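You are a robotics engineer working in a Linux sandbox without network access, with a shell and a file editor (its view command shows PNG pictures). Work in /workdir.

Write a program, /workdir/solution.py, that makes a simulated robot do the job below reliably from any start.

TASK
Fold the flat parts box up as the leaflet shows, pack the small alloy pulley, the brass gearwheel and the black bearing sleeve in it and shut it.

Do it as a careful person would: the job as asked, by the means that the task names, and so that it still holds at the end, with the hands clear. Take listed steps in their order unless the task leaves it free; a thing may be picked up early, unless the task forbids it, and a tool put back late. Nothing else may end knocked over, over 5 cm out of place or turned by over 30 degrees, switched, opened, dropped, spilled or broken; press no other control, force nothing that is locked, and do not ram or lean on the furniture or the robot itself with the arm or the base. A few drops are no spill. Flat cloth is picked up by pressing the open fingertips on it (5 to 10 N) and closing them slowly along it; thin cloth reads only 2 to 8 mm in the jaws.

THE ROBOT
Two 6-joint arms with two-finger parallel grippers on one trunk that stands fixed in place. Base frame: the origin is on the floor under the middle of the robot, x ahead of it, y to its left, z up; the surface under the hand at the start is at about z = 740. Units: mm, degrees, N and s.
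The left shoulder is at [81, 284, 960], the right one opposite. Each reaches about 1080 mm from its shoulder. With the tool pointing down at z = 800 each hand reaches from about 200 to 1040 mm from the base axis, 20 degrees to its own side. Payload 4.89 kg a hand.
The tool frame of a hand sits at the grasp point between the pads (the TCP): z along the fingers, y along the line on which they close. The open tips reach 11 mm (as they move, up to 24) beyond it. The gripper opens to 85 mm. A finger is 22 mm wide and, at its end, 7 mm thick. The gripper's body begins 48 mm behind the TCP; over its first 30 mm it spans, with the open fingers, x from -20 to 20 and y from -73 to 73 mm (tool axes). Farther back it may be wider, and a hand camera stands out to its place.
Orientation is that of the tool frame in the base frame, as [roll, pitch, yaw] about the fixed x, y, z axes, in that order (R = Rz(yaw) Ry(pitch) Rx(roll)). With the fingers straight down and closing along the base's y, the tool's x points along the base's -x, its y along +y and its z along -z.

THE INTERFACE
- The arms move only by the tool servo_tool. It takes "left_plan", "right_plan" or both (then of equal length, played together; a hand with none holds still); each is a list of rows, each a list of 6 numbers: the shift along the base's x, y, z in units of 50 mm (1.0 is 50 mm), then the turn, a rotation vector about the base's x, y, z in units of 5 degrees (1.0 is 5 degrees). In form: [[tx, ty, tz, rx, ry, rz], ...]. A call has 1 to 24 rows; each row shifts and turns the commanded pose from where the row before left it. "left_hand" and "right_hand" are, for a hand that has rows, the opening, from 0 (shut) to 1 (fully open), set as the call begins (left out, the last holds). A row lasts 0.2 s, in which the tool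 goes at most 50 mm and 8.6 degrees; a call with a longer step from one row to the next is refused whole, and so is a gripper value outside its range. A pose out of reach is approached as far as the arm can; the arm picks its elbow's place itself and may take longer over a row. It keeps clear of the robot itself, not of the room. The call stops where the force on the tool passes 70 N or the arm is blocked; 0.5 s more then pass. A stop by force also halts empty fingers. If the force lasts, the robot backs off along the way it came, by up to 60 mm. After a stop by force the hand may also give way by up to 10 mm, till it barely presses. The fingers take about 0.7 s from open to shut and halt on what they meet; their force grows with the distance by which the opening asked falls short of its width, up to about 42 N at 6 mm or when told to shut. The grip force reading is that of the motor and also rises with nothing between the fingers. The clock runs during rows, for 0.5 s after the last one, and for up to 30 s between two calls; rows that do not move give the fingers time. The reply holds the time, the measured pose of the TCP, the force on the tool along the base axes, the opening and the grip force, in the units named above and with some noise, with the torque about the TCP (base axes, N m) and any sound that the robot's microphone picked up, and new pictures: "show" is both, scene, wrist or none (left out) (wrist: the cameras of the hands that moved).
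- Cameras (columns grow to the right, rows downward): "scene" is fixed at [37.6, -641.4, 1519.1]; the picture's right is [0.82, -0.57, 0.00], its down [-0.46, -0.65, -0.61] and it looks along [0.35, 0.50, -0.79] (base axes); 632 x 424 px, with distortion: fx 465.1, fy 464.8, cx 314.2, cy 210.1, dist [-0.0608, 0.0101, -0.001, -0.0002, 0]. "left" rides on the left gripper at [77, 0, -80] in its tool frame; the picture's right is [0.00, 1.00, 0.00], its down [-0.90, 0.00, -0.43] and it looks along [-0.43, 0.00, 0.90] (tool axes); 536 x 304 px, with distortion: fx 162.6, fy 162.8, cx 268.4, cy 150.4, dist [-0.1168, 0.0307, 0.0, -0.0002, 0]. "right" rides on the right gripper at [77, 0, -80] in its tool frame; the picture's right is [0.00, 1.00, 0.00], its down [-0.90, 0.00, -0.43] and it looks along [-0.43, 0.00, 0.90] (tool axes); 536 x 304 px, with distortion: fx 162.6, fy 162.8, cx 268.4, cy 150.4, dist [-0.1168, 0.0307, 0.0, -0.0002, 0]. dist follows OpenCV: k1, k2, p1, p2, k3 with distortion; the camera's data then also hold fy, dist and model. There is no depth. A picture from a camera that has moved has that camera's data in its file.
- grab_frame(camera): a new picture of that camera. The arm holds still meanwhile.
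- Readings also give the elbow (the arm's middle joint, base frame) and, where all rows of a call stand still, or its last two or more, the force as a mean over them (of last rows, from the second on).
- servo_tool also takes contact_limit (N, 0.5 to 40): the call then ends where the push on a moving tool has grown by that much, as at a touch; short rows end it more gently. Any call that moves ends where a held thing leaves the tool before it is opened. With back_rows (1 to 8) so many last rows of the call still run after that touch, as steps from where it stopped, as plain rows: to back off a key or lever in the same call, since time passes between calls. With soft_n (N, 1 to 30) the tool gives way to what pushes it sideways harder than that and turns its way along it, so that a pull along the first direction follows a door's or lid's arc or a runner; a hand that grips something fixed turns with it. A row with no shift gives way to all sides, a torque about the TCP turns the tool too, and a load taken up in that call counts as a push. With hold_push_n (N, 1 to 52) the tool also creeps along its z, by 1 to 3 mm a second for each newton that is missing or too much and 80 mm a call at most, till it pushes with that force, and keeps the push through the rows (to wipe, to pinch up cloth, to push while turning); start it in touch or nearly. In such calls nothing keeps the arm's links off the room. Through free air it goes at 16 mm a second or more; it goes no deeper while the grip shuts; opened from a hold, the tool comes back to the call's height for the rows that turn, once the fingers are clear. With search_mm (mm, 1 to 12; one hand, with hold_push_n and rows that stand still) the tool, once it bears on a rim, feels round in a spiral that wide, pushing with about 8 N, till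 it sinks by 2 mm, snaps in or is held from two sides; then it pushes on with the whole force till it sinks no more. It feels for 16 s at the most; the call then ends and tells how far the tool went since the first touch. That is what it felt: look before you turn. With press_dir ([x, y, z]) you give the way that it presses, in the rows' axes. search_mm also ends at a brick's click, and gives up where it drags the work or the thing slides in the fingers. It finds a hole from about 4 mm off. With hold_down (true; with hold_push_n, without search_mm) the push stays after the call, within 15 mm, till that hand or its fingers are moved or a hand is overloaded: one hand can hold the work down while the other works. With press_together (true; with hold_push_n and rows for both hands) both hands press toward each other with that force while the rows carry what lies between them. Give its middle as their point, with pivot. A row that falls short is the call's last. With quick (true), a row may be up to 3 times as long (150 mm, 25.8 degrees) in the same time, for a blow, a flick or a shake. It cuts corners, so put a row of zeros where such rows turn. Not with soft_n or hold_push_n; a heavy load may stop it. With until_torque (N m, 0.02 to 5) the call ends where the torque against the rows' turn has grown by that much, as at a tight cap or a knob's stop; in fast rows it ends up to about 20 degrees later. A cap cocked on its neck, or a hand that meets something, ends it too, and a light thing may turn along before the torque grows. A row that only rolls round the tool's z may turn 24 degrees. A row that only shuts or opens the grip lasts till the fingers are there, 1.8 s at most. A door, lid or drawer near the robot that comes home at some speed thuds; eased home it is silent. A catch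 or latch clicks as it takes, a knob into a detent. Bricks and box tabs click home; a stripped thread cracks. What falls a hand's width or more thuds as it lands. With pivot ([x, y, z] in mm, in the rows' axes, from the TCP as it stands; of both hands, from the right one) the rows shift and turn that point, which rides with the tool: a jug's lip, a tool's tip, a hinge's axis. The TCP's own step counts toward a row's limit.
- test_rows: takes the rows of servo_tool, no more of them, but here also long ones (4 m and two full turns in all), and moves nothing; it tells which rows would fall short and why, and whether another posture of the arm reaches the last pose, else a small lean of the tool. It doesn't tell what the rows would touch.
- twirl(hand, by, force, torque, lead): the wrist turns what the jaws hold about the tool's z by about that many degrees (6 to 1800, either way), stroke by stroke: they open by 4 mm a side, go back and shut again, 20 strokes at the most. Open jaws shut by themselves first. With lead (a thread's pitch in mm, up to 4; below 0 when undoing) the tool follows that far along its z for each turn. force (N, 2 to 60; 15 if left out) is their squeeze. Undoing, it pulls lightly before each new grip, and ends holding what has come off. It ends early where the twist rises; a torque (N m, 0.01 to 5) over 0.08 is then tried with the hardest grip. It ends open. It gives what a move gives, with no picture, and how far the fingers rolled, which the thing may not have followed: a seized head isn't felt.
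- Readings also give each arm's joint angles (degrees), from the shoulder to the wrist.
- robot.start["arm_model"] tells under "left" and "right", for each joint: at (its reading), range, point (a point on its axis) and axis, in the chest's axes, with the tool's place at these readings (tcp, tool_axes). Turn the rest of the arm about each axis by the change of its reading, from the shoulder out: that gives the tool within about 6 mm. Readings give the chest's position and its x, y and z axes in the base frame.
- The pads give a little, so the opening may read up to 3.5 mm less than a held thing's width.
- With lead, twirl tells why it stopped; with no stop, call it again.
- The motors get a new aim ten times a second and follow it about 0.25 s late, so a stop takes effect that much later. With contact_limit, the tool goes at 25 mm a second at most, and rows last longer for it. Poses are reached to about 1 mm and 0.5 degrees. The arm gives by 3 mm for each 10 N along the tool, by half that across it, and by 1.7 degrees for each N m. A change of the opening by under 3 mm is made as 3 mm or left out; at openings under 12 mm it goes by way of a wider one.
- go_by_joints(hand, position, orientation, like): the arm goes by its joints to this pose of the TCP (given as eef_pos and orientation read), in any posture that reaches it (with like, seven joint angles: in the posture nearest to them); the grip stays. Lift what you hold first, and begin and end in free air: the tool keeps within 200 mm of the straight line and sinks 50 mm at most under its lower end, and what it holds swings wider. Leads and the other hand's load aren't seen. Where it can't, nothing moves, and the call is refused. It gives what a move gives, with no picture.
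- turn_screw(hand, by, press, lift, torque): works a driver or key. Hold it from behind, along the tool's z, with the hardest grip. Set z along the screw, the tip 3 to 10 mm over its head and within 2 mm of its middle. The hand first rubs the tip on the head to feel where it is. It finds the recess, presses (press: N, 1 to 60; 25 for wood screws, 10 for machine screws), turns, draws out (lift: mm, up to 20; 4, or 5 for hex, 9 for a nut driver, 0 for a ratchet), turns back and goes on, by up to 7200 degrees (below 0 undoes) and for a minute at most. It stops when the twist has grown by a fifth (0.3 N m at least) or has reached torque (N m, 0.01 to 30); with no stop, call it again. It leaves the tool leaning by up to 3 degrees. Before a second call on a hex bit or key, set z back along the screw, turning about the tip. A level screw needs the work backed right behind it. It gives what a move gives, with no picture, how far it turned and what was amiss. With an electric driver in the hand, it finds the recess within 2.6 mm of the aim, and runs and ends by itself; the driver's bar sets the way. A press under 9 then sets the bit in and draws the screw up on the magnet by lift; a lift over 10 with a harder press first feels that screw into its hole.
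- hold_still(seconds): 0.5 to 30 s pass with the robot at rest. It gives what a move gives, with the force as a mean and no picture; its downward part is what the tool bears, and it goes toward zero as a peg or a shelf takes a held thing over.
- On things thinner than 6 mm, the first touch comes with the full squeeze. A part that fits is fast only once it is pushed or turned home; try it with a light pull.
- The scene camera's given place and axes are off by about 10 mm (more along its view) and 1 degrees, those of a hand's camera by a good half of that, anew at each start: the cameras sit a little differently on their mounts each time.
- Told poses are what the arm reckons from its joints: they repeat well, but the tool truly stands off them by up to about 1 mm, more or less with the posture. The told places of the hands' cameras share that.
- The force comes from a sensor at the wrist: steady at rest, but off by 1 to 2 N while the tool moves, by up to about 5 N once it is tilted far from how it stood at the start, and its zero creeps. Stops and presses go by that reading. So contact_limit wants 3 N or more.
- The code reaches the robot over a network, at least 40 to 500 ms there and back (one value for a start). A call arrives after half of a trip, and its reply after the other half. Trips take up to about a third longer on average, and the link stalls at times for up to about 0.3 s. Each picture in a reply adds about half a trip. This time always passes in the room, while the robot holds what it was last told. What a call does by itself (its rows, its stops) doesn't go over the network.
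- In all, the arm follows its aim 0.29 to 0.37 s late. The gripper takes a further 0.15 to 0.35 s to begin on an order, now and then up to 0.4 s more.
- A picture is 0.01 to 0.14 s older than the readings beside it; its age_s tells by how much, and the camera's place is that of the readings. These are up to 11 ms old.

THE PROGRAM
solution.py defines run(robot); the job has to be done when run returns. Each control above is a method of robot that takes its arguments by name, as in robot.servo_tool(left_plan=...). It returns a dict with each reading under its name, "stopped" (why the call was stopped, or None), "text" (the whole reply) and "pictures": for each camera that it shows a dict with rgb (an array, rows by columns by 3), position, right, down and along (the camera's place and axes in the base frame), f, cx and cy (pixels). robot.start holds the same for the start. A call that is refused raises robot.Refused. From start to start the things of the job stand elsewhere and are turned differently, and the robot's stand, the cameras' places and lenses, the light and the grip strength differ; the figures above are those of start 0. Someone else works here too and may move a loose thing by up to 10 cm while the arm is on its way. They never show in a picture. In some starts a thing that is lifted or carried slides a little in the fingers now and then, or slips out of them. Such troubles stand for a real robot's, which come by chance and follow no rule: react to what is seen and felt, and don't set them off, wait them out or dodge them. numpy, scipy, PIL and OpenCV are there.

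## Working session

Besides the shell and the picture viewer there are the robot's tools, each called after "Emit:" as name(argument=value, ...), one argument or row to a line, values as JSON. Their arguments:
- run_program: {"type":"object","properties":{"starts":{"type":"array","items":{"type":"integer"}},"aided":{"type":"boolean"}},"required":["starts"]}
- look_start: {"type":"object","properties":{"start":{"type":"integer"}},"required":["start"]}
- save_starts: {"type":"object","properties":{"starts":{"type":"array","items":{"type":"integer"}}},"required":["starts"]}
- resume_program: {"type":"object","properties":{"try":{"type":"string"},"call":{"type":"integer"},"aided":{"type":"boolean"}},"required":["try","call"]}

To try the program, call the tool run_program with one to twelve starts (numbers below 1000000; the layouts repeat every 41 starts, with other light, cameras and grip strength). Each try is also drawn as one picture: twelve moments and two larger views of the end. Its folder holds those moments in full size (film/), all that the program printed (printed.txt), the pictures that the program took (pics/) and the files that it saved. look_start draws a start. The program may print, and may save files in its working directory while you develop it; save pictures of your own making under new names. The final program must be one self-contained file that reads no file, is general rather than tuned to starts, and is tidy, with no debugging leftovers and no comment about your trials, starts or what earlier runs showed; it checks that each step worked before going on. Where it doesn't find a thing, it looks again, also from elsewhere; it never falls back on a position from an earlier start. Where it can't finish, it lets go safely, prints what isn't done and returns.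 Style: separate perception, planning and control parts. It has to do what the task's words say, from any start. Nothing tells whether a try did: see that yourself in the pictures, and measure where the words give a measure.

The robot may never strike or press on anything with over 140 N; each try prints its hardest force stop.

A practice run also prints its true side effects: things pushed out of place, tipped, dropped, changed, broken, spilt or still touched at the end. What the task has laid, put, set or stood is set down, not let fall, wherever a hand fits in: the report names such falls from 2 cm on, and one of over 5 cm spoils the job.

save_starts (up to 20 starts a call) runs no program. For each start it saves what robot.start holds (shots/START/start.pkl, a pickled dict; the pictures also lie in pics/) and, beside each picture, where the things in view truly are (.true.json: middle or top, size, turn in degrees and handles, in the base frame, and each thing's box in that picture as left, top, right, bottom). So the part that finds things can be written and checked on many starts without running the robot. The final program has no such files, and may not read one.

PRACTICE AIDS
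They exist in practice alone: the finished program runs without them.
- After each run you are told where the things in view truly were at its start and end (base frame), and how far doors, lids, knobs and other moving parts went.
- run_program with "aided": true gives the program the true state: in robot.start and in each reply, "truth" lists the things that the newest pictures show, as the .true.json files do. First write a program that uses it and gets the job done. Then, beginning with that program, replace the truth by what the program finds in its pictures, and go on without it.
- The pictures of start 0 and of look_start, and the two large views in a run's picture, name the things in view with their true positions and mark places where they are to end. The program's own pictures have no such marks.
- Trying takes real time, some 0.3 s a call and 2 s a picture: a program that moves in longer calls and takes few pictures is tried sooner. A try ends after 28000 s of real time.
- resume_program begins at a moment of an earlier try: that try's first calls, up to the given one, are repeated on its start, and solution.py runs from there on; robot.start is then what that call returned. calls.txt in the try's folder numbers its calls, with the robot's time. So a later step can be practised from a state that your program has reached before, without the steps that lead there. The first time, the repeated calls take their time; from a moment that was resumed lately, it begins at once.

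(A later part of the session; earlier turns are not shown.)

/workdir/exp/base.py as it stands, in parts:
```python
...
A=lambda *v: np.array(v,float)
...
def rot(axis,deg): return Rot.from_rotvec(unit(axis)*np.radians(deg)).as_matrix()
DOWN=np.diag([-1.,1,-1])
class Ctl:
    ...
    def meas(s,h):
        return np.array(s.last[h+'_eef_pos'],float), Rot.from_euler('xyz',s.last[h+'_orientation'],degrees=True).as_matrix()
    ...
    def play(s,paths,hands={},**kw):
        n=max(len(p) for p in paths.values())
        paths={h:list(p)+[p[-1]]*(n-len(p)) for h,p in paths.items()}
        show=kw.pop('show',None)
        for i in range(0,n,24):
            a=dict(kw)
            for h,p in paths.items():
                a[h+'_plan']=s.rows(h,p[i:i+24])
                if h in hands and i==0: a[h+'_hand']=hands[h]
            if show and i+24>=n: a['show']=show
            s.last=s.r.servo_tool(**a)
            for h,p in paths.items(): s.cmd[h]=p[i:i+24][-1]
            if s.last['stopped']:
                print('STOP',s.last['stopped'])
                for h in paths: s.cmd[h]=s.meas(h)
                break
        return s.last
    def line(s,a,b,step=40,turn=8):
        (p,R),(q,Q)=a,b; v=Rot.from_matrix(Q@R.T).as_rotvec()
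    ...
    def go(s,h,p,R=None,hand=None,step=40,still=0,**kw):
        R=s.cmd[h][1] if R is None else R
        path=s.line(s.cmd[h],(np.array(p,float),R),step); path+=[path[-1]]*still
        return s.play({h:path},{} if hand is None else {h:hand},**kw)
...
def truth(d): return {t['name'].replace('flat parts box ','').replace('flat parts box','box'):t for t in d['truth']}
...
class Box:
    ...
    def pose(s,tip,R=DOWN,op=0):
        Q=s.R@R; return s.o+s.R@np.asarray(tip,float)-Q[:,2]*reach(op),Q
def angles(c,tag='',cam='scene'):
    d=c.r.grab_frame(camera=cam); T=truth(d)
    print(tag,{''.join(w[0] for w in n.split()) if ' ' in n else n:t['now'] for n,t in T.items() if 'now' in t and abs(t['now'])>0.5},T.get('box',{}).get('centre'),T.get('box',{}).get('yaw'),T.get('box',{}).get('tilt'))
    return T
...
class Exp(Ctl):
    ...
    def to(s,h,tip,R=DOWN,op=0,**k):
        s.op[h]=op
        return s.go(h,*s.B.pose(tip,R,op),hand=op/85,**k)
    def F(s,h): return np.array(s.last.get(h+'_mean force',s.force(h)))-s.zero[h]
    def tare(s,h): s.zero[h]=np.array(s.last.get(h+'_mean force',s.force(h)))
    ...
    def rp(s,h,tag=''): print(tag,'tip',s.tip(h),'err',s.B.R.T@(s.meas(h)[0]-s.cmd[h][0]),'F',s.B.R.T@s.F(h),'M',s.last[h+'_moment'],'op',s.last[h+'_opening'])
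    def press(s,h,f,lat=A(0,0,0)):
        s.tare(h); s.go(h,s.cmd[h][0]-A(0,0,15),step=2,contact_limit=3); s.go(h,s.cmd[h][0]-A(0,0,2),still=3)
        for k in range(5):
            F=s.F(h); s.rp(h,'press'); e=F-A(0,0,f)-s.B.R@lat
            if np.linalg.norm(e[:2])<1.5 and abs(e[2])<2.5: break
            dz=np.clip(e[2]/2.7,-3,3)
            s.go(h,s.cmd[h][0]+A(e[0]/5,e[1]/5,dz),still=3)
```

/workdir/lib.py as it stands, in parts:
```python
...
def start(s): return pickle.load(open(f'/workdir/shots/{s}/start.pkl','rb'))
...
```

```bash
cd /workdir; cat > exp/e3.py <<'E'
def run(robot):
    c=Exp(robot); B=c.B
    # support function of the finger end
    for ax,nm,angs in [(Y,'x',(0,10,25,45,60)),(X,'y',(10,25,40))]:
      for a in angs:
        H=rot(ax,a)@DOWN
        c.to('left',(0,330,60),H); c.to('left',(0,330,16),H,still=3); c.tare('left')
        c.to('left',(0,330,-3),H,step=1.5,contact_limit=3); c.go('left',c.cmd['left'][0]-A(0,0,1),still=3); print(nm,a,c.tip('left'),c.F('left'))
        if a in (0,45,25):
            c.go('left',c.cmd['left'][0]-A(0,0,3),still=2); c.go('left',c.cmd['left'][0]+A(20,0,0),step=2,still=3); print('   drag',c.F('left'))
        c.to('left',(0,330,60),H)
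    H=rot(Y,20)@DOWN
    c.to('left',(60,0,150),H,85); c.to('left',(60,0,14),H,85,still=3); c.press('left',30)
    R=rot(Y,-4)@rot(Z,90)@DOWN
    # outer pad's inner lower edge at x,z
    def P(x,z): 
        n=R[:,1]*np.sign(R[0,1]); return A(x,0,z)+n*42.6
    c.to('right',P(-152,150),R,85); c.to('right',P(-152,10),R,85,still=3); c.tare('right')
    c.to('right',P(-152,0),R,85,step=3,still=3); c.rp('right','down')
    for x in (-146,-144,-142,-140):
        c.to('right',P(x,0),R,85,still=3); c.rp('right',x)
    L=53.5; pre=5
    def tip(a): 
        a=np.radians(a); return P(-91.5-(L-pre)*np.cos(a)-1.5*np.sin(a),0+min(L*np.sin(a),35))
    a0=0
    for a in (2,4,6,8,10,14,20,30,45):
        path=[B.pose(tip(t),R,85) for t in np.linspace(a0,a,4)[1:]]; a0=a
        c.play({'right':path+[path[-1]]*3}); c.rp('right',a); angles(c,a)
    c.to('right',P(-152,35),R,85,step=10,still=3); angles(c,'released')
E
cat exp/base.py exp/e3.py > solution.py
```

```text
(no output)
```

Emit:
run_program(
  starts=[2],
  aided=true,
)

```text
start 2: the program ran to its end; ended at 136 s after 84 calls; force stops 1, the hardest at 70 N; side effects: none; picture: runs/008_start2/film.png
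truly, at the start (base frame, mm): flat parts box middle [472.0, -100.0, 741.0], turned -166.0 degrees; small alloy pulley middle [338.0, 254.0, 748.0], turned -161.0 degrees; flat parts box inside top [473.0, -102.0, 743.0], turned -166.0 degrees; brass gearwheel middle [675.0, 173.0, 748.0], turned 120.0 degrees; black bearing sleeve middle [505.0, 265.0, 748.0], turned -24.0 degrees; leaflet middle [822.0, -156.0, 873.0], turned -96.0 degrees; flat parts box left back ear middle [613.0, -182.0, 741.0], turned to 0.0 degrees (shut 90.0, open 0.0); flat parts box left side middle [587.0, -73.0, 741.0], turned to 0.0 degrees (shut 90.0, open 0.0); flat parts box left lid wing middle [629.0, -293.0, 741.0], turned to 0.0 degrees (shut 90.0, open 0.0); flat parts box back wall middle [499.0, -210.0, 741.0], turned to -0.0 degrees (shut 90.0, open 0.0); flat parts box left front ear middle [561.0, 37.0, 741.0], turned to -0.0 degrees (shut 90.0, open 0.0); flat parts box lid middle [524.0, -315.0, 741.0], turned to 0.0 degrees (shut 90.0, open 0.0); flat parts box inner wall middle [432.0, 68.0, 741.0], turned to -0.0 degrees (shut 90.0, open 0.0); flat parts box front wall middle [446.0, 10.0, 741.0], turned to -0.0 degrees (shut 90.0, open 0.0); flat parts box wall top middle [439.0, 39.0, 741.0], turned to -0.0 degrees (shut 90.0, open 0.0); flat parts box right back ear middle [384.0, -237.0, 741.0], turned to 0.0 degrees (shut 90.0, open 0.0)
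truly, at the end (base frame, mm): flat parts box middle [472.0, -100.0, 741.0], turned -166.0 degrees; small alloy pulley middle [338.0, 254.0, 748.0], turned -161.0 degrees; flat parts box inside top [473.0, -102.0, 743.0], turned -166.0 degrees; brass gearwheel middle [675.0, 173.0, 748.0], turned 120.0 degrees; black bearing sleeve middle [505.0, 265.0, 748.0], turned -24.0 degrees; flat parts box left back ear middle [613.0, -182.0, 741.0], turned to 0.0 degrees (shut 90.0, open 0.0); flat parts box left side middle [587.0, -73.0, 741.0], turned to 0.0 degrees (shut 90.0, open 0.0); leaflet middle [822.0, -156.0, 873.0], turned -96.0 degrees; flat parts box front wall middle [446.0, 10.0, 741.0], turned to -0.0 degrees (shut 90.0, open 0.0); flat parts box left front ear middle [561.0, 37.0, 741.0], turned to -0.0 degrees (shut 90.0, open 0.0); flat parts box back wall middle [499.0, -210.0, 741.0], turned to -0.0 degrees (shut 90.0, open 0.0); flat parts box left lid wing middle [629.0, -293.0, 741.0], turned to 0.0 degrees (shut 90.0, open 0.0); flat parts box wall top middle [439.0, 39.0, 741.0], turned to -0.0 degrees (shut 90.0, open 0.0); flat parts box right side middle [357.0, -128.0, 741.0], turned to 0.0 degrees (shut 90.0, open 0.0); flat parts box inner wall middle [432.0, 68.0, 741.0], turned to -0.0 degrees (shut 90.0, open 0.0); flat parts box right front ear middle [331.0, -18.0, 741.0], turned to -0.0 degrees (shut 90.0, open 0.0)
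truly, parts that move: flat parts box left back ear turns from 90 (shut) to 0 (open) degrees: 0 at the start, 0 to 0 on the way, 0 at the end; flat parts box left side turns from 90 (shut) to 0 (open) degrees: 0 at the start, 0 to 0 on the way, 0 at the end; flat parts box left lid wing turns from 90 (shut) to 0 (open) degrees: 0 at the start, 0 to 0 on the way, 0 at the end; flat parts box back wall turns from 90 (shut) to 0 (open) degrees: -0 at the start, -0 to -0 on the way, -0 at the end; flat parts box left front ear turns from 90 (shut) to 0 (open) degrees: -0 at the start, -0 to -0 on the way, -0 at the end; flat parts box lid turns from 90 (shut) to 0 (open) degrees: 0 at the start, 0 to 0 on the way, 0 at the end; flat parts box inner wall turns from 90 (shut) to 0 (open) degrees: -0 at the start, -0 to -0 on the way, -0 at the end; flat parts box front wall turns from 90 (shut) to 0 (open) degrees: -0 at the start, -0 to -0 on the way, -0 at the end
STOP stopped in row 11 (left hand): the force on the tool changed by as much as was asked; the commanded pose now lies on the row's line, as far along as the tool got
y 40 [ -0.1 330.2   2.5] [-0.8  0.5  3.8]
press tip [ 58.5   5.5 148.3] err [ -1.6   5.3 151.2] F [-0.2  0.1  0. ] M [0.03, -0.07, 0.01] op 85.2
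press tip [ 58.5   5.5 148.3] err [ -1.6   5.3 154.2] F [-0.3  0.3  0.1] M [-0.01, -0.09, 0.04] op 85.2
press tip [ 58.5   5.5 148.3] err [ -1.5   5.3 157.2] F [-0.1  0.2  0. ] M [-0.03, -0.06, 0.04] op 85.2
press tip [ 58.5   5.5 148.3] err [ -1.5   5.2 160.2] F [-0.2 -0.1  0.2] M [0.04, -0.08, 0.01] op 85.2
press tip [ 58.5   5.5 148.3] err [ -1.4   5.2 163.2] F [ 0.2 -0.   0. ] M [0.0, 0.0, 0.02] op 85.2
down tip [166.1 -84.7 119. ] err [277.  -85.1 116. ] F [-0.7 -0.5  6.7] M [0.39, 2.53, 0.17] op 85.2
-146 tip [170.5 -84.7 118.6] err [275.4 -85.  115.6] F [-4.7 -0.1  7.3] M [0.47, 2.35, 0.24] op 85.2
-144 tip [172.6 -84.1 118.3] err [275.5 -84.5 115.3] F [-7.  -0.9  8.3] M [0.62, 2.17, 0.31] op 85.2
-142 tip [174.1 -83.8 118.1] err [275.  -84.1 115.1] F [-7.8 -0.3  8.1] M [0.55, 2.14, 0.36] op 85.2
-140 tip [175.8 -83.7 118.3] err [274.6 -84.  115.3] F [-9.2  0.1  8.4] M [0.54, 2.07, 0.37] op 85.2
2 tip [175.6 -83.9 119.1] err [274.4 -84.3 114.2] F [-8.7  0.3  6.9] M [0.51, 1.96, 0.31] op 85.2
2 {} [472.0, -100.0, 741.0] -166.0 0
4 tip [175.9 -84.3 120.7] err [274.6 -84.6 114. ] F [-8.8  1.1  4.9] M [0.4, 1.8, 0.28] op 85.2
4 {} [472.0, -100.0, 741.0] -166.0 0
6 tip [176.3 -84.  121.8] err [274.9 -84.3 113.2] F [-8.8  0.5  3.3] M [0.49, 1.69, 0.29] op 85.2
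6 {} [472.0, -100.0, 741.0] -166.0 0
8 tip [176.1 -84.5 123.1] err [274.5 -84.8 112.6] F [-8.9  1.1  1.8] M [0.45, 1.59, 0.27] op 85.2
8 {} [472.0, -100.0, 741.0] -166.0 0
10 tip [176.5 -84.4 124.5] err [274.8 -84.7 112.2] F [-8.1  1.2  0.3] M [0.39, 1.53, 0.25] op 85.2
10 {} [472.0, -100.0, 741.0] -166.0 0
14 tip [176.9 -84.6 126.7] err [274.4 -84.8 110.7] F [-7.8  1.3 -2. ] M [0.34, 1.41, 0.25] op 85.2
14 {} [472.0, -100.0, 741.0] -166.0 0
20 tip [181.  -85.4 129.4] err [277.2 -85.6 108.1] F [-5.3 -0.1 -7.4] M [0.35, 1.39, 0.19] op 85.2
20 {} [472.0, -100.0, 741.0] -166.0 0
30 tip [184.4 -85.1 134.3] err [277.2 -85.3 104.5] F [  1.7  -2.4 -16.8] M [0.42, 1.06, 0.24] op 85.2
30 {} [472.0, -100.0, 741.0] -166.0 0
45 tip [191.7 -84.9 137.4] err [276.8 -84.9  99.4] F [  4.5  -0.  -30.7] M [0.05, 0.02, 0.0] op 85.2
45 {} [472.0, -100.0, 741.0] -166.0 0
released {} [472.0, -100.0, 741.0] -166.0 0
```

```bash
cd /workdir; cat > last.sh <<'E'
#!/bin/bash
d=$(ls -d /workdir/runs/* | sort | tail -${1:-1} | head -1); echo $d; grep -v "^STOP stopped in row [0-9]* (.* hand): the force on the tool changed" $d/printed.txt
E
chmod +x last.sh; ./last.sh | head -28
```

```text
/workdir/runs/008_start2
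x 0 [  0.2 329.9  -0.2] [-0.9 -0.1  3. ]
STOP stopped in row 4 (left hand): the force on the tool passed its limit at 70 N (the readings are from after the stop); the commanded pose is now the measured one
   drag [-0.  -0.6  0.2]
x 10 [ -0.8 330.    1.6] [-1.5  0.2  3.3]
x 25 [  0.2 330.4   4.6] [-1.1 -0.1  3.9]
   drag [-8.8  0.1 15. ]
x 45 [  0.  329.5   7.3] [-0.6  0.1  3.9]
   drag [-8.9  0.4 15.8]
x 60 [ -0.  330.2   9.1] [-0.5  0.2  4. ]
y 10 [ -0.2 330.1   0.3] [-0.3  0.2  3.1]
y 25 [  0.4 330.3   1.5] [-0.7  0.5  3.3]
   drag [-7.9 -0.6 13. ]
y 40 [ -0.1 330.2   2.5] [-0.8  0.5  3.8]
press tip [ 58.5   5.5 148.3] err [ -1.6   5.3 151.2] F [-0.2  0.1  0. ] M [0.03, -0.07, 0.01] op 85.2
press tip [ 58.5   5.5 148.3] err [ -1.6   5.3 154.2] F [-0.3  0.3  0.1] M [-0.01, -0.09, 0.04] op 85.2
press tip [ 58.5   5.5 148.3] err [ -1.5   5.3 157.2] F [-0.1  0.2  0. ] M [-0.03, -0.06, 0.04] op 85.2
press tip [ 58.5   5.5 148.3] err [ -1.5   5.2 160.2] F [-0.2 -0.1  0.2] M [0.04, -0.08, 0.01] op 85.2
press tip [ 58.5   5.5 148.3] err [ -1.4   5.2 163.2] F [ 0.2 -0.   0. ] M [0.0, 0.0, 0.02] op 85.2
down tip [166.1 -84.7 119. ] err [277.  -85.1 116. ] F [-0.7 -0.5  6.7] M [0.39, 2.53, 0.17] op 85.2
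-146 tip [170.5 -84.7 118.6] err [275.4 -85.  115.6] F [-4.7 -0.1  7.3] M [0.47, 2.35, 0.24] op 85.2
-144 tip [172.6 -84.1 118.3] err [275.5 -84.5 115.3] F [-7.  -0.9  8.3] M [0.62, 2.17, 0.31] op 85.2
-142 tip [174.1 -83.8 118.1] err [275.  -84.1 115.1] F [-7.8 -0.3  8.1] M [0.55, 2.14, 0.36] op 85.2
-140 tip [175.8 -83.7 118.3] err [274.6 -84.  115.3] F [-9.2  0.1  8.4] M [0.54, 2.07, 0.37] op 85.2
2 tip [175.6 -83.9 119.1] err [274.4 -84.3 114.2] F [-8.7  0.3  6.9] M [0.51, 1.96, 0.31] op 85.2
2 {} [472.0, -100.0, 741.0] -166.0 0
4 tip [175.9 -84.3 120.7] err [274.6 -84.6 114. ] F [-8.8  1.1  4.9] M [0.4, 1.8, 0.28] op 85.2
4 {} [472.0, -100.0, 741.0] -166.0 0
```

View /workdir/runs/008_start2/film.png

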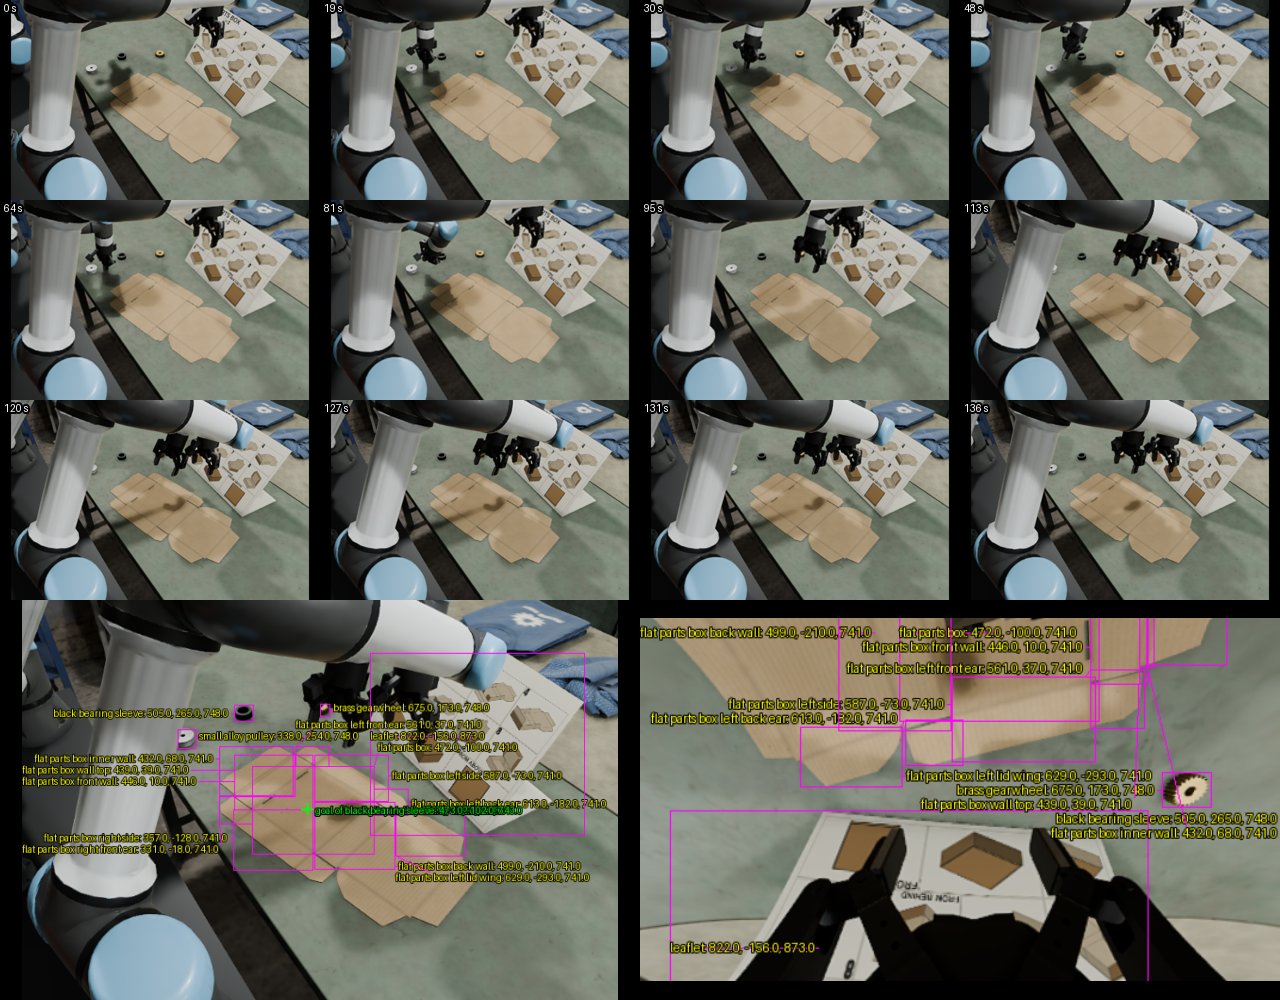

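```bash
cd /workdir; sed -n 38,60p runs/008_start2/calls.txt; cat runs/008_start2/printed.txt | head -24 | cut -c1-200; python3 -c "
import cv2; print(cv2.imread('runs/008_start2/film/05_'+[f for f in __import__('os').listdir('runs/008_start2/film') if f.startswith('05')][0][3:]).shape)"
```

```text
38 69.5 s servo_tool
39 72.5 s servo_tool
40 74.1 s servo_tool
41 75.5 s servo_tool
42 78.9 s servo_tool
43 80.1 s servo_tool
44 81.3 s servo_tool
45 83.1 s servo_tool
46 86.0 s servo_tool
47 87.7 s servo_tool
48 88.9 s servo_tool
49 91.5 s servo_tool
50 92.5 s servo_tool
51 94.9 s servo_tool
52 96.5 s servo_tool
53 97.5 s servo_tool
54 98.5 s servo_tool
55 99.5 s servo_tool
56 100.5 s servo_tool
57 101.5 s servo_tool
58 102.5 s servo_tool
59 104.8 s servo_tool
60 107.0 s servo_tool
STOP stopped in row 13 (left hand): the force on the tool changed by as much as was asked; the commanded pose now lies on the row's line, as far along as the tool got
x 0 [  0.2 329.9  -0.2] [-0.9 -0.1  3. ]
STOP stopped in row 4 (left hand): the force on the tool passed its limit at 70 N (the readings are from after the stop); the commanded pose is now the measured one
   drag [-0.  -0.6  0.2]
STOP stopped in row 12 (left hand): the force on the tool changed by as much as was asked; the commanded pose now lies on the row's line, as far along as the tool got
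x 10 [ -0.8 330.    1.6] [-1.5  0.2  3.3]
STOP stopped in row 10 (left hand): the force on the tool changed by as much as was asked; the commanded pose now lies on the row's line, as far along as the tool got
x 25 [  0.2 330.4   4.6] [-1.1 -0.1  3.9]
   drag [-8.8  0.1 15. ]
STOP stopped in row 8 (left hand): the force on the tool changed by as much as was asked; the commanded pose now lies on the row's line, as far along as the tool got
x 45 [  0.  329.5   7.3] [-0.6  0.1  3.9]
   drag [-8.9  0.4 15.8]
STOP stopped in row 7 (left hand): the force on the tool changed by as much as was asked; the commanded pose now lies on the row's line, as far along as the tool got
x 60 [ -0.  330.2   9.1] [-0.5  0.2  4. ]
STOP stopped in row 13 (left hand): the force on the tool changed by as much as was asked; the commanded pose now lies on the row's line, as far along as the tool got
y 10 [ -0.2 330.1   0.3] [-0.3  0.2  3.1]
STOP stopped in row 12 (left hand): the force on the tool changed by as much as was asked; the commanded pose now lies on the row's line, as far along as the tool got
y 25 [  0.4 330.3   1.5] [-0.7  0.5  3.3]
   drag [-7.9 -0.6 13. ]
STOP stopped in row 11 (left hand): the force on the tool changed by as much as was asked; the commanded pose now lies on the row's line, as far along as the tool got
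y 40 [ -0.1 330.2   2.5] [-0.8  0.5  3.8]
press tip [ 58.5   5.5 148.3] err [ -1.6   5.3 151.2] F [-0.2  0.1  0. ] M [0.03, -0.07, 0.01] op 85.2
press tip [ 58.5   5.5 148.3] err [ -1.6   5.3 154.2] F [-0.3  0.3  0.1] M [-0.01, -0.09, 0.04] op 85.2
press tip [ 58.5   5.5 148.3] err [ -1.5   5.3 157.2] F [-0.1  0.2  0. ] M [-0.03, -0.06, 0.04] op 85.2
(400, 640, 3)
```

```bash
cd /workdir; python3 - <<'E'
s=open('exp/base.py').read()
s=s.replace("""                print('STOP',s.last['stopped'])
""","""                if 'as was asked' not in s.last['stopped']: print('STOP',s.last['stopped'])
""")
s=s.replace("""                break
        return s.last""","""                break
            extra=[l for l in s.last['text'].split('\\n') if not l.startswith(('time_s','left_','right_','chest','left joints','right joints'))]
            if extra: print('TEXT',extra)
            for h in paths:
                if np.linalg.norm(s.meas(h)[0]-s.cmd[h][0])>22: print('SHORT',h,s.meas(h)[0],s.cmd[h][0]); raise SystemExit
        return s.last""")
open('exp/base.py','w').write(s)
s=open('exp/e3.py').read()
i=s.index('    # support'); j=s.index("    H=rot(Y,20)@DOWN\n    c.to('left',(60")
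s=s[:i]+"    c.to('right',(-150,-100,200))\n"+s[j:]
open('exp/e3.py','w').write(s)
E
cat exp/base.py exp/e3.py > solution.py
```

```text
(no output)
```

Emit:
run_program(
  starts=[2],
  aided=true,
)

```text
start 2: the program ran to its end; ended at 56 s after 37 calls; force stops 0; side effects: parts box is still touched; picture: runs/009_start2/film.png
truly, at the start (base frame, mm): flat parts box middle [472.0, -100.0, 741.0], turned -166.0 degrees; small alloy pulley middle [338.0, 254.0, 748.0], turned -161.0 degrees; flat parts box inside top [473.0, -102.0, 743.0], turned -166.0 degrees; brass gearwheel middle [675.0, 173.0, 748.0], turned 120.0 degrees; black bearing sleeve middle [505.0, 265.0, 748.0], turned -24.0 degrees; leaflet middle [822.0, -156.0, 873.0], turned -96.0 degrees; flat parts box left back ear middle [613.0, -182.0, 741.0], turned to 0.0 degrees (shut 90.0, open 0.0); flat parts box left side middle [587.0, -73.0, 741.0], turned to 0.0 degrees (shut 90.0, open 0.0); flat parts box left lid wing middle [629.0, -293.0, 741.0], turned to 0.0 degrees (shut 90.0, open 0.0); flat parts box back wall middle [499.0, -210.0, 741.0], turned to -0.0 degrees (shut 90.0, open 0.0); flat parts box left front ear middle [561.0, 37.0, 741.0], turned to -0.0 degrees (shut 90.0, open 0.0); flat parts box lid middle [524.0, -315.0, 741.0], turned to 0.0 degrees (shut 90.0, open 0.0); flat parts box inner wall middle [432.0, 68.0, 741.0], turned to -0.0 degrees (shut 90.0, open 0.0); flat parts box front wall middle [446.0, 10.0, 741.0], turned to -0.0 degrees (shut 90.0, open 0.0); flat parts box wall top middle [439.0, 39.0, 741.0], turned to -0.0 degrees (shut 90.0, open 0.0); flat parts box right back ear middle [384.0, -237.0, 741.0], turned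 to 0.0 degrees (shut 90.0, open 0.0)
truly, at the end (base frame, mm): flat parts box middle [473.0, -100.0, 741.0], turned -167.0 degrees; small alloy pulley middle [338.0, 254.0, 748.0], turned -161.0 degrees; flat parts box inside top [473.0, -102.0, 743.0], turned -167.0 degrees; brass gearwheel middle [675.0, 173.0, 748.0], turned 120.0 degrees; black bearing sleeve middle [505.0, 265.0, 748.0], turned -24.0 degrees; flat parts box right side middle [358.0, -128.0, 742.0], turned to 0.0 degrees (shut 90.0, open 0.0); flat parts box left side middle [588.0, -73.0, 742.0], turned to 0.1 degrees (shut 90.0, open 0.0); flat parts box right front ear middle [332.0, -18.0, 742.0], turned to 0.0 degrees (shut 90.0, open 0.0); flat parts box right back ear middle [384.0, -237.0, 742.0], turned to 0.0 degrees (shut 90.0, open 0.0); flat parts box left front ear middle [561.0, 37.0, 742.0], turned to 0.0 degrees (shut 90.0, open 0.0); flat parts box left back ear middle [614.0, -182.0, 742.0], turned to 0.1 degrees (shut 90.0, open 0.0); flat parts box front wall middle [446.0, 10.0, 742.0], turned to 0.0 degrees (shut 90.0, open 0.0); flat parts box back wall middle [499.0, -210.0, 741.0], turned to 0.1 degrees (shut 90.0, open 0.0); flat parts box wall top middle [439.0, 39.0, 742.0], turned to -0.0 degrees (shut 90.0, open 0.0); flat parts box inner wall middle [432.0, 68.0, 742.0], turned to -0.0 degrees (shut 90.0, open 0.0); flat parts box right lid wing middle [420.0, -344.0, 742.0], turned to -0.0 degrees (shut 90.0, open 0.0)
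truly, parts that move: flat parts box left back ear turns from 90 (shut) to 0 (open) degrees: 0 at the start, 0 to 0.1 on the way, 0.1 at the end; flat parts box left side turns from 90 (shut) to 0 (open) degrees: 0 at the start, 0 to 0.1 on the way, 0.1 at the end; flat parts box left lid wing turns from 90 (shut) to 0 (open) degrees: 0 at the start, 0 to 0 on the way, 0 at the end; flat parts box back wall turns from 90 (shut) to 0 (open) degrees: -0 at the start, -0 to 0.1 on the way, 0.1 at the end; flat parts box left front ear turns from 90 (shut) to 0 (open) degrees: -0 at the start, -0 to -0 on the way, 0 at the end; flat parts box lid turns from 90 (shut) to 0 (open) degrees: 0 at the start, 0 to 0 on the way, 0 at the end; flat parts box inner wall turns from 90 (shut) to 0 (open) degrees: -0 at the start, -0 to -0 on the way, -0 at the end; flat parts box front wall turns from 90 (shut) to 0 (open) degrees: -0 at the start, -0 to -0 on the way, 0 at the end
press tip [59.5 -0.1  6.1] err [-0.  -0.1  1.8] F [-1.7  0.7  5. ] M [0.12, -0.1, 0.0] op 85.2
press tip [59.5 -0.1  5.8] err [ 0.3 -0.2  4.5] F [-3.4  2.3 12. ] M [0.15, -0.1, 0.01] op 85.5
press tip [59.5  0.1  5.8] err [ 0.9 -0.5  7.6] F [-2.8  1.1 16.5] M [0.15, -0.1, 0.04] op 85.5
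press tip [59.6  0.2  5.6] err [ 1.5 -0.6 10.4] F [-2.6  0.6 23. ] M [0.22, -0.15, 0.03] op 85.5
press tip [59.5  0.   5.5] err [ 2.  -0.9 12.9] F [-2.5  3.2 30. ] M [0.3, -0.18, 0.02] op 85.5
down tip [-110.2    1.     3. ] err [-0.7  0.9  0.1] F [-0.3 -0.   0.4] M [-0.01, 0.01, 0.01] op 84.8
-146 tip [-104.     0.5    3.1] err [-0.5  0.4  0.1] F [-1.4  0.2  1.9] M [0.02, -0.04, -0.02] op 85.2
-144 tip [-101.7    0.1    3.2] err [-0.2  0.1  0.3] F [-0.7 -0.1  0.7] M [0.02, -0.11, 0.0] op 84.8
-142 tip [-101.2    0.2    3.1] err [-1.6  0.2  0.1] F [-4.3 -1.1  0.6] M [0.01, -0.06, 0.01] op 85.2
-140 tip [-101.     0.5    2.8] err [-3.4  0.5 -0.2] F [-9.4 -2.   1.4] M [-0.02, 0.0, 0.06] op 85.2
2 tip [-101.     0.5    4.2] err [-3.4  0.5 -0.7] F [-7.3 -0.6 -0.2] M [0.01, 0.04, 0.0] op 85.2
2 {'rs': 1.4} [472.0, -100.0, 741.0] -167.0 0
4 tip [-101.     0.5    5.7] err [-3.5  0.5 -1. ] F [-7.  -0.  -0.6] M [-0.01, 0.0, -0.02] op 85.2
4 {'rs': 3.0} [472.0, -100.0, 741.0] -167.0 0
6 tip [-100.4    0.5    7.6] err [-3.   0.5 -1. ] F [-7.  -0.7 -0.5] M [0.06, 0.03, -0.01] op 85.2
6 {'rs': 5.0} [472.0, -100.0, 741.0] -167.0 0
8 tip [-100.2    0.4    9.3] err [-2.9  0.3 -1.2] F [-7.7 -0.5 -1.4] M [0.04, -0.06, -0.01] op 85.2
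8 {'rs': 6.9} [472.0, -100.0, 741.0] -167.0 0
10 tip [-100.1    0.4   10.7] err [-3.1  0.3 -1.6] F [-7.4 -0.3 -1.5] M [0.0, 0.02, -0.01] op 85.2
10 {'rs': 8.5} [473.0, -100.0, 741.0] -167.0 0
14 tip [-99.3   0.6  14.5] err [-2.8  0.5 -1.5] F [-7.1 -0.4 -2.1] M [0.08, -0.06, -0.01] op 85.2
14 {'rs': 12.4} [473.0, -100.0, 741.0] -167.0 0
20 tip [-96.1   0.6  21. ] err [-1.   0.6 -0.2] F [-0.6 -0.1  0.7] M [0.04, -0.07, -0.01] op 84.8
20 {} [473.0, -100.0, 741.0] -167.0 0
30 tip [-91.9   0.6  29.2] err [-0.1  0.6 -0.5] F [-0.4 -0.4  0.2] M [0.05, 0.0, 0.01] op 84.8
30 {} [473.0, -100.0, 741.0] -167.0 0
45 tip [-84.8   0.2  37.3] err [-0.4  0.1 -0.6] F [-0.1  0.   0.6] M [-0.04, -0.01, -0.01] op 84.8
45 {} [473.0, -100.0, 741.0] -167.0 0
released {} [473.0, -100.0, 741.0] -167.0 0
```

```bash
cd /workdir; python3 - <<'E'
s=open('exp/base.py').read()
s=s.replace("for k in range(5):\n            F=s.F(h); s.rp(h,'press'); e=","for k in range(7):\n            F=s.F(h); e=").replace("np.clip(e[2]/2.7,-3,3)","np.clip(e[2]/2.7,-4,4)")
s=s.replace("dz),still=3)\n","dz),still=3)\n        s.rp(h,'press')\n")
open('exp/base.py','w').write(s)
E
cat > exp/e4.py <<'E'
def run(robot):
    c=Exp(robot); B=c.B
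    c.to('right',(-150,-100,200))
    H=rot(Y,20)@DOWN
    c.to('left',(50,0,150),H,85); c.to('left',(50,0,14),H,85,still=3); c.press('left',45,A(6,0,0))
    R=rot(Y,-3)@rot(Z,90)@DOWN
    def P(x,z): 
        n=R[:,1]*np.sign(R[0,1]); return A(x,0,z)+n*42.6
    c.to('right',P(-152,150),R,85); c.to('right',P(-152,10),R,85,still=3); c.tare('right')
    c.to('right',P(-152,0.2),R,85,step=3,still=3)
    for x in (-143,-137):
        c.to('right',P(x,0.2),R,85,step=2,still=3); c.rp('right',x)
    L=45.5
    def tip(a): 
        a=np.radians(a); return P(-91.5-L*np.cos(a),0.2+L*np.sin(a))
    a0=0
    def arc(a):
        nonlocal a0
        path=[B.pose(tip(t),R,85) for t in np.linspace(a0,a,5)[1:]]; a0=a
        c.play({'right':path+[path[-1]]*3}); T=truth(robot.grab_frame(camera='scene')); th=T['right side']['now']; F=B.R.T@c.F('right'); t=np.radians(th)
        print(a,'angle',th,'F',F,'along %.1f perp %.1f'%(-F[0]*np.cos(t)+F[2]*np.sin(t),-F[0]*np.sin(t)-F[2]*np.cos(t)))
    for a in (5,10,15,20,25,30,35,40,50,60,50,40,30): arc(a)
    c.to('right',P(-152,20),R,85,step=3,still=3); angles(c,'released')
E
cat exp/base.py exp/e4.py > solution.py
```

```text
(no output)
```

Emit:
run_program(
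  starts=[2],
  aided=true,
)

```text
start 2: the program ran to its end; ended at 69 s after 45 calls; force stops 0; side effects: parts box is still touched; picture: runs/010_start2/film.png
truly, at the start (base frame, mm): flat parts box middle [472.0, -100.0, 741.0], turned -166.0 degrees; small alloy pulley middle [338.0, 254.0, 748.0], turned -161.0 degrees; flat parts box inside top [473.0, -102.0, 743.0], turned -166.0 degrees; brass gearwheel middle [675.0, 173.0, 748.0], turned 120.0 degrees; black bearing sleeve middle [505.0, 265.0, 748.0], turned -24.0 degrees; leaflet middle [822.0, -156.0, 873.0], turned -96.0 degrees; flat parts box left back ear middle [613.0, -182.0, 741.0], turned to 0.0 degrees (shut 90.0, open 0.0); flat parts box left side middle [587.0, -73.0, 741.0], turned to 0.0 degrees (shut 90.0, open 0.0); flat parts box left lid wing middle [629.0, -293.0, 741.0], turned to 0.0 degrees (shut 90.0, open 0.0); flat parts box back wall middle [499.0, -210.0, 741.0], turned to -0.0 degrees (shut 90.0, open 0.0); flat parts box left front ear middle [561.0, 37.0, 741.0], turned to -0.0 degrees (shut 90.0, open 0.0); flat parts box lid middle [524.0, -315.0, 741.0], turned to 0.0 degrees (shut 90.0, open 0.0); flat parts box inner wall middle [432.0, 68.0, 741.0], turned to -0.0 degrees (shut 90.0, open 0.0); flat parts box front wall middle [446.0, 10.0, 741.0], turned to -0.0 degrees (shut 90.0, open 0.0); flat parts box wall top middle [439.0, 39.0, 741.0], turned to -0.0 degrees (shut 90.0, open 0.0); flat parts box right back ear middle [384.0, -237.0, 741.0], turned to 0.0 degrees (shut 90.0, open 0.0)
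truly, at the end (base frame, mm): flat parts box middle [473.0, -100.0, 741.0], turned -166.0 degrees; small alloy pulley middle [338.0, 254.0, 748.0], turned -161.0 degrees; flat parts box inside top [473.0, -102.0, 743.0], turned -166.0 degrees; brass gearwheel middle [675.0, 173.0, 748.0], turned 120.0 degrees; black bearing sleeve middle [505.0, 265.0, 748.0], turned -24.0 degrees; flat parts box right side middle [360.0, -128.0, 752.0], turned to 24.3 degrees (shut 90.0, open 0.0); flat parts box left side middle [588.0, -72.0, 741.0], turned to 0.1 degrees (shut 90.0, open 0.0); flat parts box right front ear middle [334.0, -18.0, 752.0], turned to -0.0 degrees (shut 90.0, open 0.0); flat parts box right back ear middle [387.0, -237.0, 752.0], turned to 0.0 degrees (shut 90.0, open 0.0); flat parts box front wall middle [446.0, 10.0, 742.0], turned to 0.0 degrees (shut 90.0, open 0.0); flat parts box back wall middle [499.0, -210.0, 741.0], turned to 0.1 degrees (shut 90.0, open 0.0); flat parts box left front ear middle [561.0, 37.0, 742.0], turned to 0.0 degrees (shut 90.0, open 0.0); flat parts box left back ear middle [614.0, -182.0, 742.0], turned to 0.1 degrees (shut 90.0, open 0.0); flat parts box wall top middle [439.0, 39.0, 742.0], turned to -0.0 degrees (shut 90.0, open 0.0); flat parts box inner wall middle [432.0, 67.0, 742.0], turned to -0.0 degrees (shut 90.0, open 0.0); flat parts box right lid wing middle [421.0, -344.0, 742.0], turned to -0.0 degrees (shut 90.0, open 0.0)
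truly, parts that move: flat parts box left back ear turns from 90 (shut) to 0 (open) degrees: 0 at the start, 0 to 0.1 on the way, 0.1 at the end; flat parts box left side turns from 90 (shut) to 0 (open) degrees: 0 at the start, 0 to 0.1 on the way, 0.1 at the end; flat parts box left lid wing turns from 90 (shut) to 0 (open) degrees: 0 at the start, 0 to 0 on the way, 0 at the end; flat parts box back wall turns from 90 (shut) to 0 (open) degrees: -0 at the start, -0 to 0.1 on the way, 0.1 at the end; flat parts box left front ear turns from 90 (shut) to 0 (open) degrees: -0 at the start, -0 to -0 on the way, 0 at the end; flat parts box lid turns from 90 (shut) to 0 (open) degrees: 0 at the start, -0.1 to 0 on the way, -0.1 at the end; flat parts box inner wall turns from 90 (shut) to 0 (open) degrees: -0 at the start, -0 to -0 on the way, -0 at the end; flat parts box front wall turns from 90 (shut) to 0 (open) degrees: -0 at the start, -0 to -0 on the way, 0 at the end
press tip [49.9  0.5  5.1] err [ 6.7 -3.4 20.4] F [ 5.   0.8 44. ] M [0.48, -0.33, -0.03] op 85.5
-143 tip [-101.7    0.6    2.4] err [-1.2  0.5 -0.1] F [-2.3  0.6  1.8] M [-0.06, -0.01, -0.04] op 85.2
-137 tip [-101.     0.8    1.7] err [-6.4  0.8 -0.8] F [-16.5  -1.7   2.4] M [-0.01, 0.16, 0.04] op 85.5
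5 angle 2.3 F [-17.5   0.8  -0.1] along 17.5 perp 0.8
10 angle 7.5 F [-18.    0.6  -0.4] along 17.8 perp 2.7
15 angle 11.0 F [-16.4   0.2  -0.4] along 16.0 perp 3.6
20 angle 15.7 F [-16.7   0.6   0.2] along 16.1 perp 4.3
25 angle 20.9 F [-17.    0.2   1.1] along 16.3 perp 5.0
30 angle 25.6 F [-17.4   0.4   3. ] along 17.0 perp 4.8
35 angle 30.5 F [-16.9   0.2   4.4] along 16.8 perp 4.8
40 angle 35.7 F [-16.7   0.    6.4] along 17.3 perp 4.5
50 angle 45.9 F [-15.8  -0.3   9.5] along 17.8 perp 4.7
60 angle 56.4 F [-13.9  -0.2  12.8] along 18.4 perp 4.5
50 angle 47.2 F [-13.4  -0.3  11.5] along 17.6 perp 2.0
40 angle 37.7 F [-13.6  -1.    9.1] along 16.3 perp 1.1
30 angle 28.0 F [-13.   -1.    7.3] along 14.9 perp -0.3
released {'rs': 24.3} [473.0, -100.0, 741.0] -166.0 0
```

```bash
cd /workdir; tail -2 runs/010_start2/calls.txt; cat > exp/e5.py <<'E'
def run(robot):
    robot.start=robot.grab_frame(camera='scene')
    c=Exp(robot); B=c.B
    R=rot(Y,-3)@rot(Z,90)@DOWN
    c.to('right',(-120,0,100),R,85); c.to('right',(-160,0,100),rot(Y,-15)@DOWN,0,still=3); R=rot(Y,-15)@DOWN
    def P(x,z): return A(x,0,z)-R[:,0]*np.sign(R[0,0])*11
    c.to('right',P(-155,6),R,still=3); c.tare('right')
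    def tip(a,L=42): 
        a=np.radians(a); return P(-91.5-L*np.cos(a)-1.5*np.sin(a),1.5+L*np.sin(a)-1.5*np.cos(a))
    a0=10
    def arc(a):
        nonlocal a0
        path=[B.pose(tip(t),R) for t in np.linspace(a0,a,2+int(abs(a-a0)/6))[1:]]; a0=a
        c.play({'right':path+[path[-1]]*3}); T=truth(robot.grab_frame(camera='scene')); th=T['right side']['now']; F=B.R.T@c.F('right'); t=np.radians(th)
        print(a,'angle',th,'F',F,'along %.1f perp %.1f'%(-F[0]*np.cos(t)+F[2]*np.sin(t),-F[0]*np.sin(t)-F[2]*np.cos(t)),'t',c.last['time_s'])
    for a in (60,90,30): arc(a)
    robot.hold_still(seconds=20); angles(c,'later')
    arc(90); robot.hold_still(seconds=20); arc(90); arc(30)
    for a in (105,40,120,60): arc(a)
    robot.hold_still(seconds=30); angles(c,'later')
    robot.hold_still(seconds=30); angles(c,'later')
    for a in (135,60,150,70): arc(a)
    robot.hold_still(seconds=30); angles(c,'later')
E
cat exp/base.py exp/e5.py > solution.py
```

```text
44 69.1 s servo_tool
45 69.2 s grab_frame
```

Emit:
resume_program(
  try="010_start2",
  call=45,
  aided=true,
)

```text
start 2: the program crashed; ended at 70 s after 1 calls; force stops 0; side effects: parts box is still touched; picture: runs/011_start2/film.png
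truly, at the start (base frame, mm): flat parts box middle [472.0, -100.0, 741.0], turned -166.0 degrees; small alloy pulley middle [338.0, 254.0, 748.0], turned -161.0 degrees; flat parts box inside top [473.0, -102.0, 743.0], turned -166.0 degrees; brass gearwheel middle [675.0, 173.0, 748.0], turned 120.0 degrees; black bearing sleeve middle [505.0, 265.0, 748.0], turned -24.0 degrees; leaflet middle [822.0, -156.0, 873.0], turned -96.0 degrees; flat parts box left back ear middle [613.0, -182.0, 741.0], turned to 0.0 degrees (shut 90.0, open 0.0); flat parts box left side middle [587.0, -73.0, 741.0], turned to 0.0 degrees (shut 90.0, open 0.0); flat parts box left lid wing middle [629.0, -293.0, 741.0], turned to 0.0 degrees (shut 90.0, open 0.0); flat parts box back wall middle [499.0, -210.0, 741.0], turned to -0.0 degrees (shut 90.0, open 0.0); flat parts box left front ear middle [561.0, 37.0, 741.0], turned to -0.0 degrees (shut 90.0, open 0.0); flat parts box lid middle [524.0, -315.0, 741.0], turned to 0.0 degrees (shut 90.0, open 0.0); flat parts box inner wall middle [432.0, 68.0, 741.0], turned to -0.0 degrees (shut 90.0, open 0.0); flat parts box front wall middle [446.0, 10.0, 741.0], turned to -0.0 degrees (shut 90.0, open 0.0); flat parts box wall top middle [439.0, 39.0, 741.0], turned to -0.0 degrees (shut 90.0, open 0.0); flat parts box right back ear middle [384.0, -237.0, 741.0], turned to 0.0 degrees (shut 90.0, open 0.0)
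truly, at the end (base frame, mm): flat parts box middle [473.0, -100.0, 741.0], turned -166.0 degrees; small alloy pulley middle [338.0, 254.0, 748.0], turned -161.0 degrees; flat parts box inside top [473.0, -102.0, 743.0], turned -166.0 degrees; brass gearwheel middle [675.0, 173.0, 748.0], turned 120.0 degrees; black bearing sleeve middle [505.0, 265.0, 748.0], turned -24.0 degrees; flat parts box right side middle [360.0, -128.0, 752.0], turned to 24.3 degrees (shut 90.0, open 0.0); flat parts box left side middle [588.0, -72.0, 741.0], turned to 0.1 degrees (shut 90.0, open 0.0); flat parts box right front ear middle [334.0, -18.0, 752.0], turned to -0.0 degrees (shut 90.0, open 0.0); flat parts box right back ear middle [387.0, -237.0, 752.0], turned to 0.0 degrees (shut 90.0, open 0.0); flat parts box front wall middle [446.0, 10.0, 742.0], turned to 0.0 degrees (shut 90.0, open 0.0); flat parts box back wall middle [499.0, -210.0, 741.0], turned to 0.1 degrees (shut 90.0, open 0.0); flat parts box left front ear middle [561.0, 37.0, 742.0], turned to 0.0 degrees (shut 90.0, open 0.0); flat parts box left back ear middle [614.0, -182.0, 742.0], turned to 0.1 degrees (shut 90.0, open 0.0); flat parts box wall top middle [439.0, 39.0, 742.0], turned to -0.0 degrees (shut 90.0, open 0.0); flat parts box inner wall middle [432.0, 67.0, 742.0], turned to -0.0 degrees (shut 90.0, open 0.0); flat parts box right lid wing middle [421.0, -344.0, 742.0], turned to -0.0 degrees (shut 90.0, open 0.0)
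truly, parts that move: flat parts box left back ear turns from 90 (shut) to 0 (open) degrees: 0 at the start, 0 to 0.1 on the way, 0.1 at the end; flat parts box left side turns from 90 (shut) to 0 (open) degrees: 0 at the start, 0 to 0.1 on the way, 0.1 at the end; flat parts box left lid wing turns from 90 (shut) to 0 (open) degrees: 0 at the start, 0 to 0 on the way, 0 at the end; flat parts box back wall turns from 90 (shut) to 0 (open) degrees: -0 at the start, -0 to 0.1 on the way, 0.1 at the end; flat parts box left front ear turns from 90 (shut) to 0 (open) degrees: -0 at the start, -0 to -0 on the way, 0 at the end; flat parts box lid turns from 90 (shut) to 0 (open) degrees: 0 at the start, -0.1 to 0 on the way, -0.1 at the end; flat parts box inner wall turns from 90 (shut) to 0 (open) degrees: -0 at the start, -0 to -0 on the way, -0 at the end; flat parts box front wall turns from 90 (shut) to 0 (open) degrees: -0 at the start, -0 to -0 on the way, 0 at the end
Traceback (most recent call last):
  File "solution.py", line 87, in run
    c=Exp(robot); B=c.B
  File "solution.py", line 68, in __init__
    super().__init__(robot); s.B=Box(truth(robot.start)); s.zero={'left':np.zeros(3),'right':np.zeros(3)}; s.op={h:s.last[h+'_opening'] for h in s.zero}
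    ~~~~~~~~~~~~~~~~^^^^^^^
  File "solution.py", line 10, in __init__
    s.r=robot; s.last=robot.start; s.cmd={h:s.meas(h) for h in ('left','right')}
                                            ~~~~~~^^^
  File "solution.py", line 12, in meas
    return np.array(s.last[h+'_eef_pos'],float), Rot.from_euler('xyz',s.last[h+'_orientation'],degrees=True).as_matrix()
                    ~~~~~~^^^^^^^^^^^^^^
KeyError: 'left_eef_pos'
```

```bash
cd /workdir; python3 - <<'E'
s=open('exp/e5.py').read()
s=s.replace("robot.start=robot.grab_frame(camera='scene')","d=robot.grab_frame(camera='scene'); robot.start=robot.hold_still(seconds=0.5); robot.start['truth']=d['truth']")
open('exp/e5.py','w').write(s)
E
cat exp/base.py exp/e5.py > solution.py
```

```text
(no output)
```

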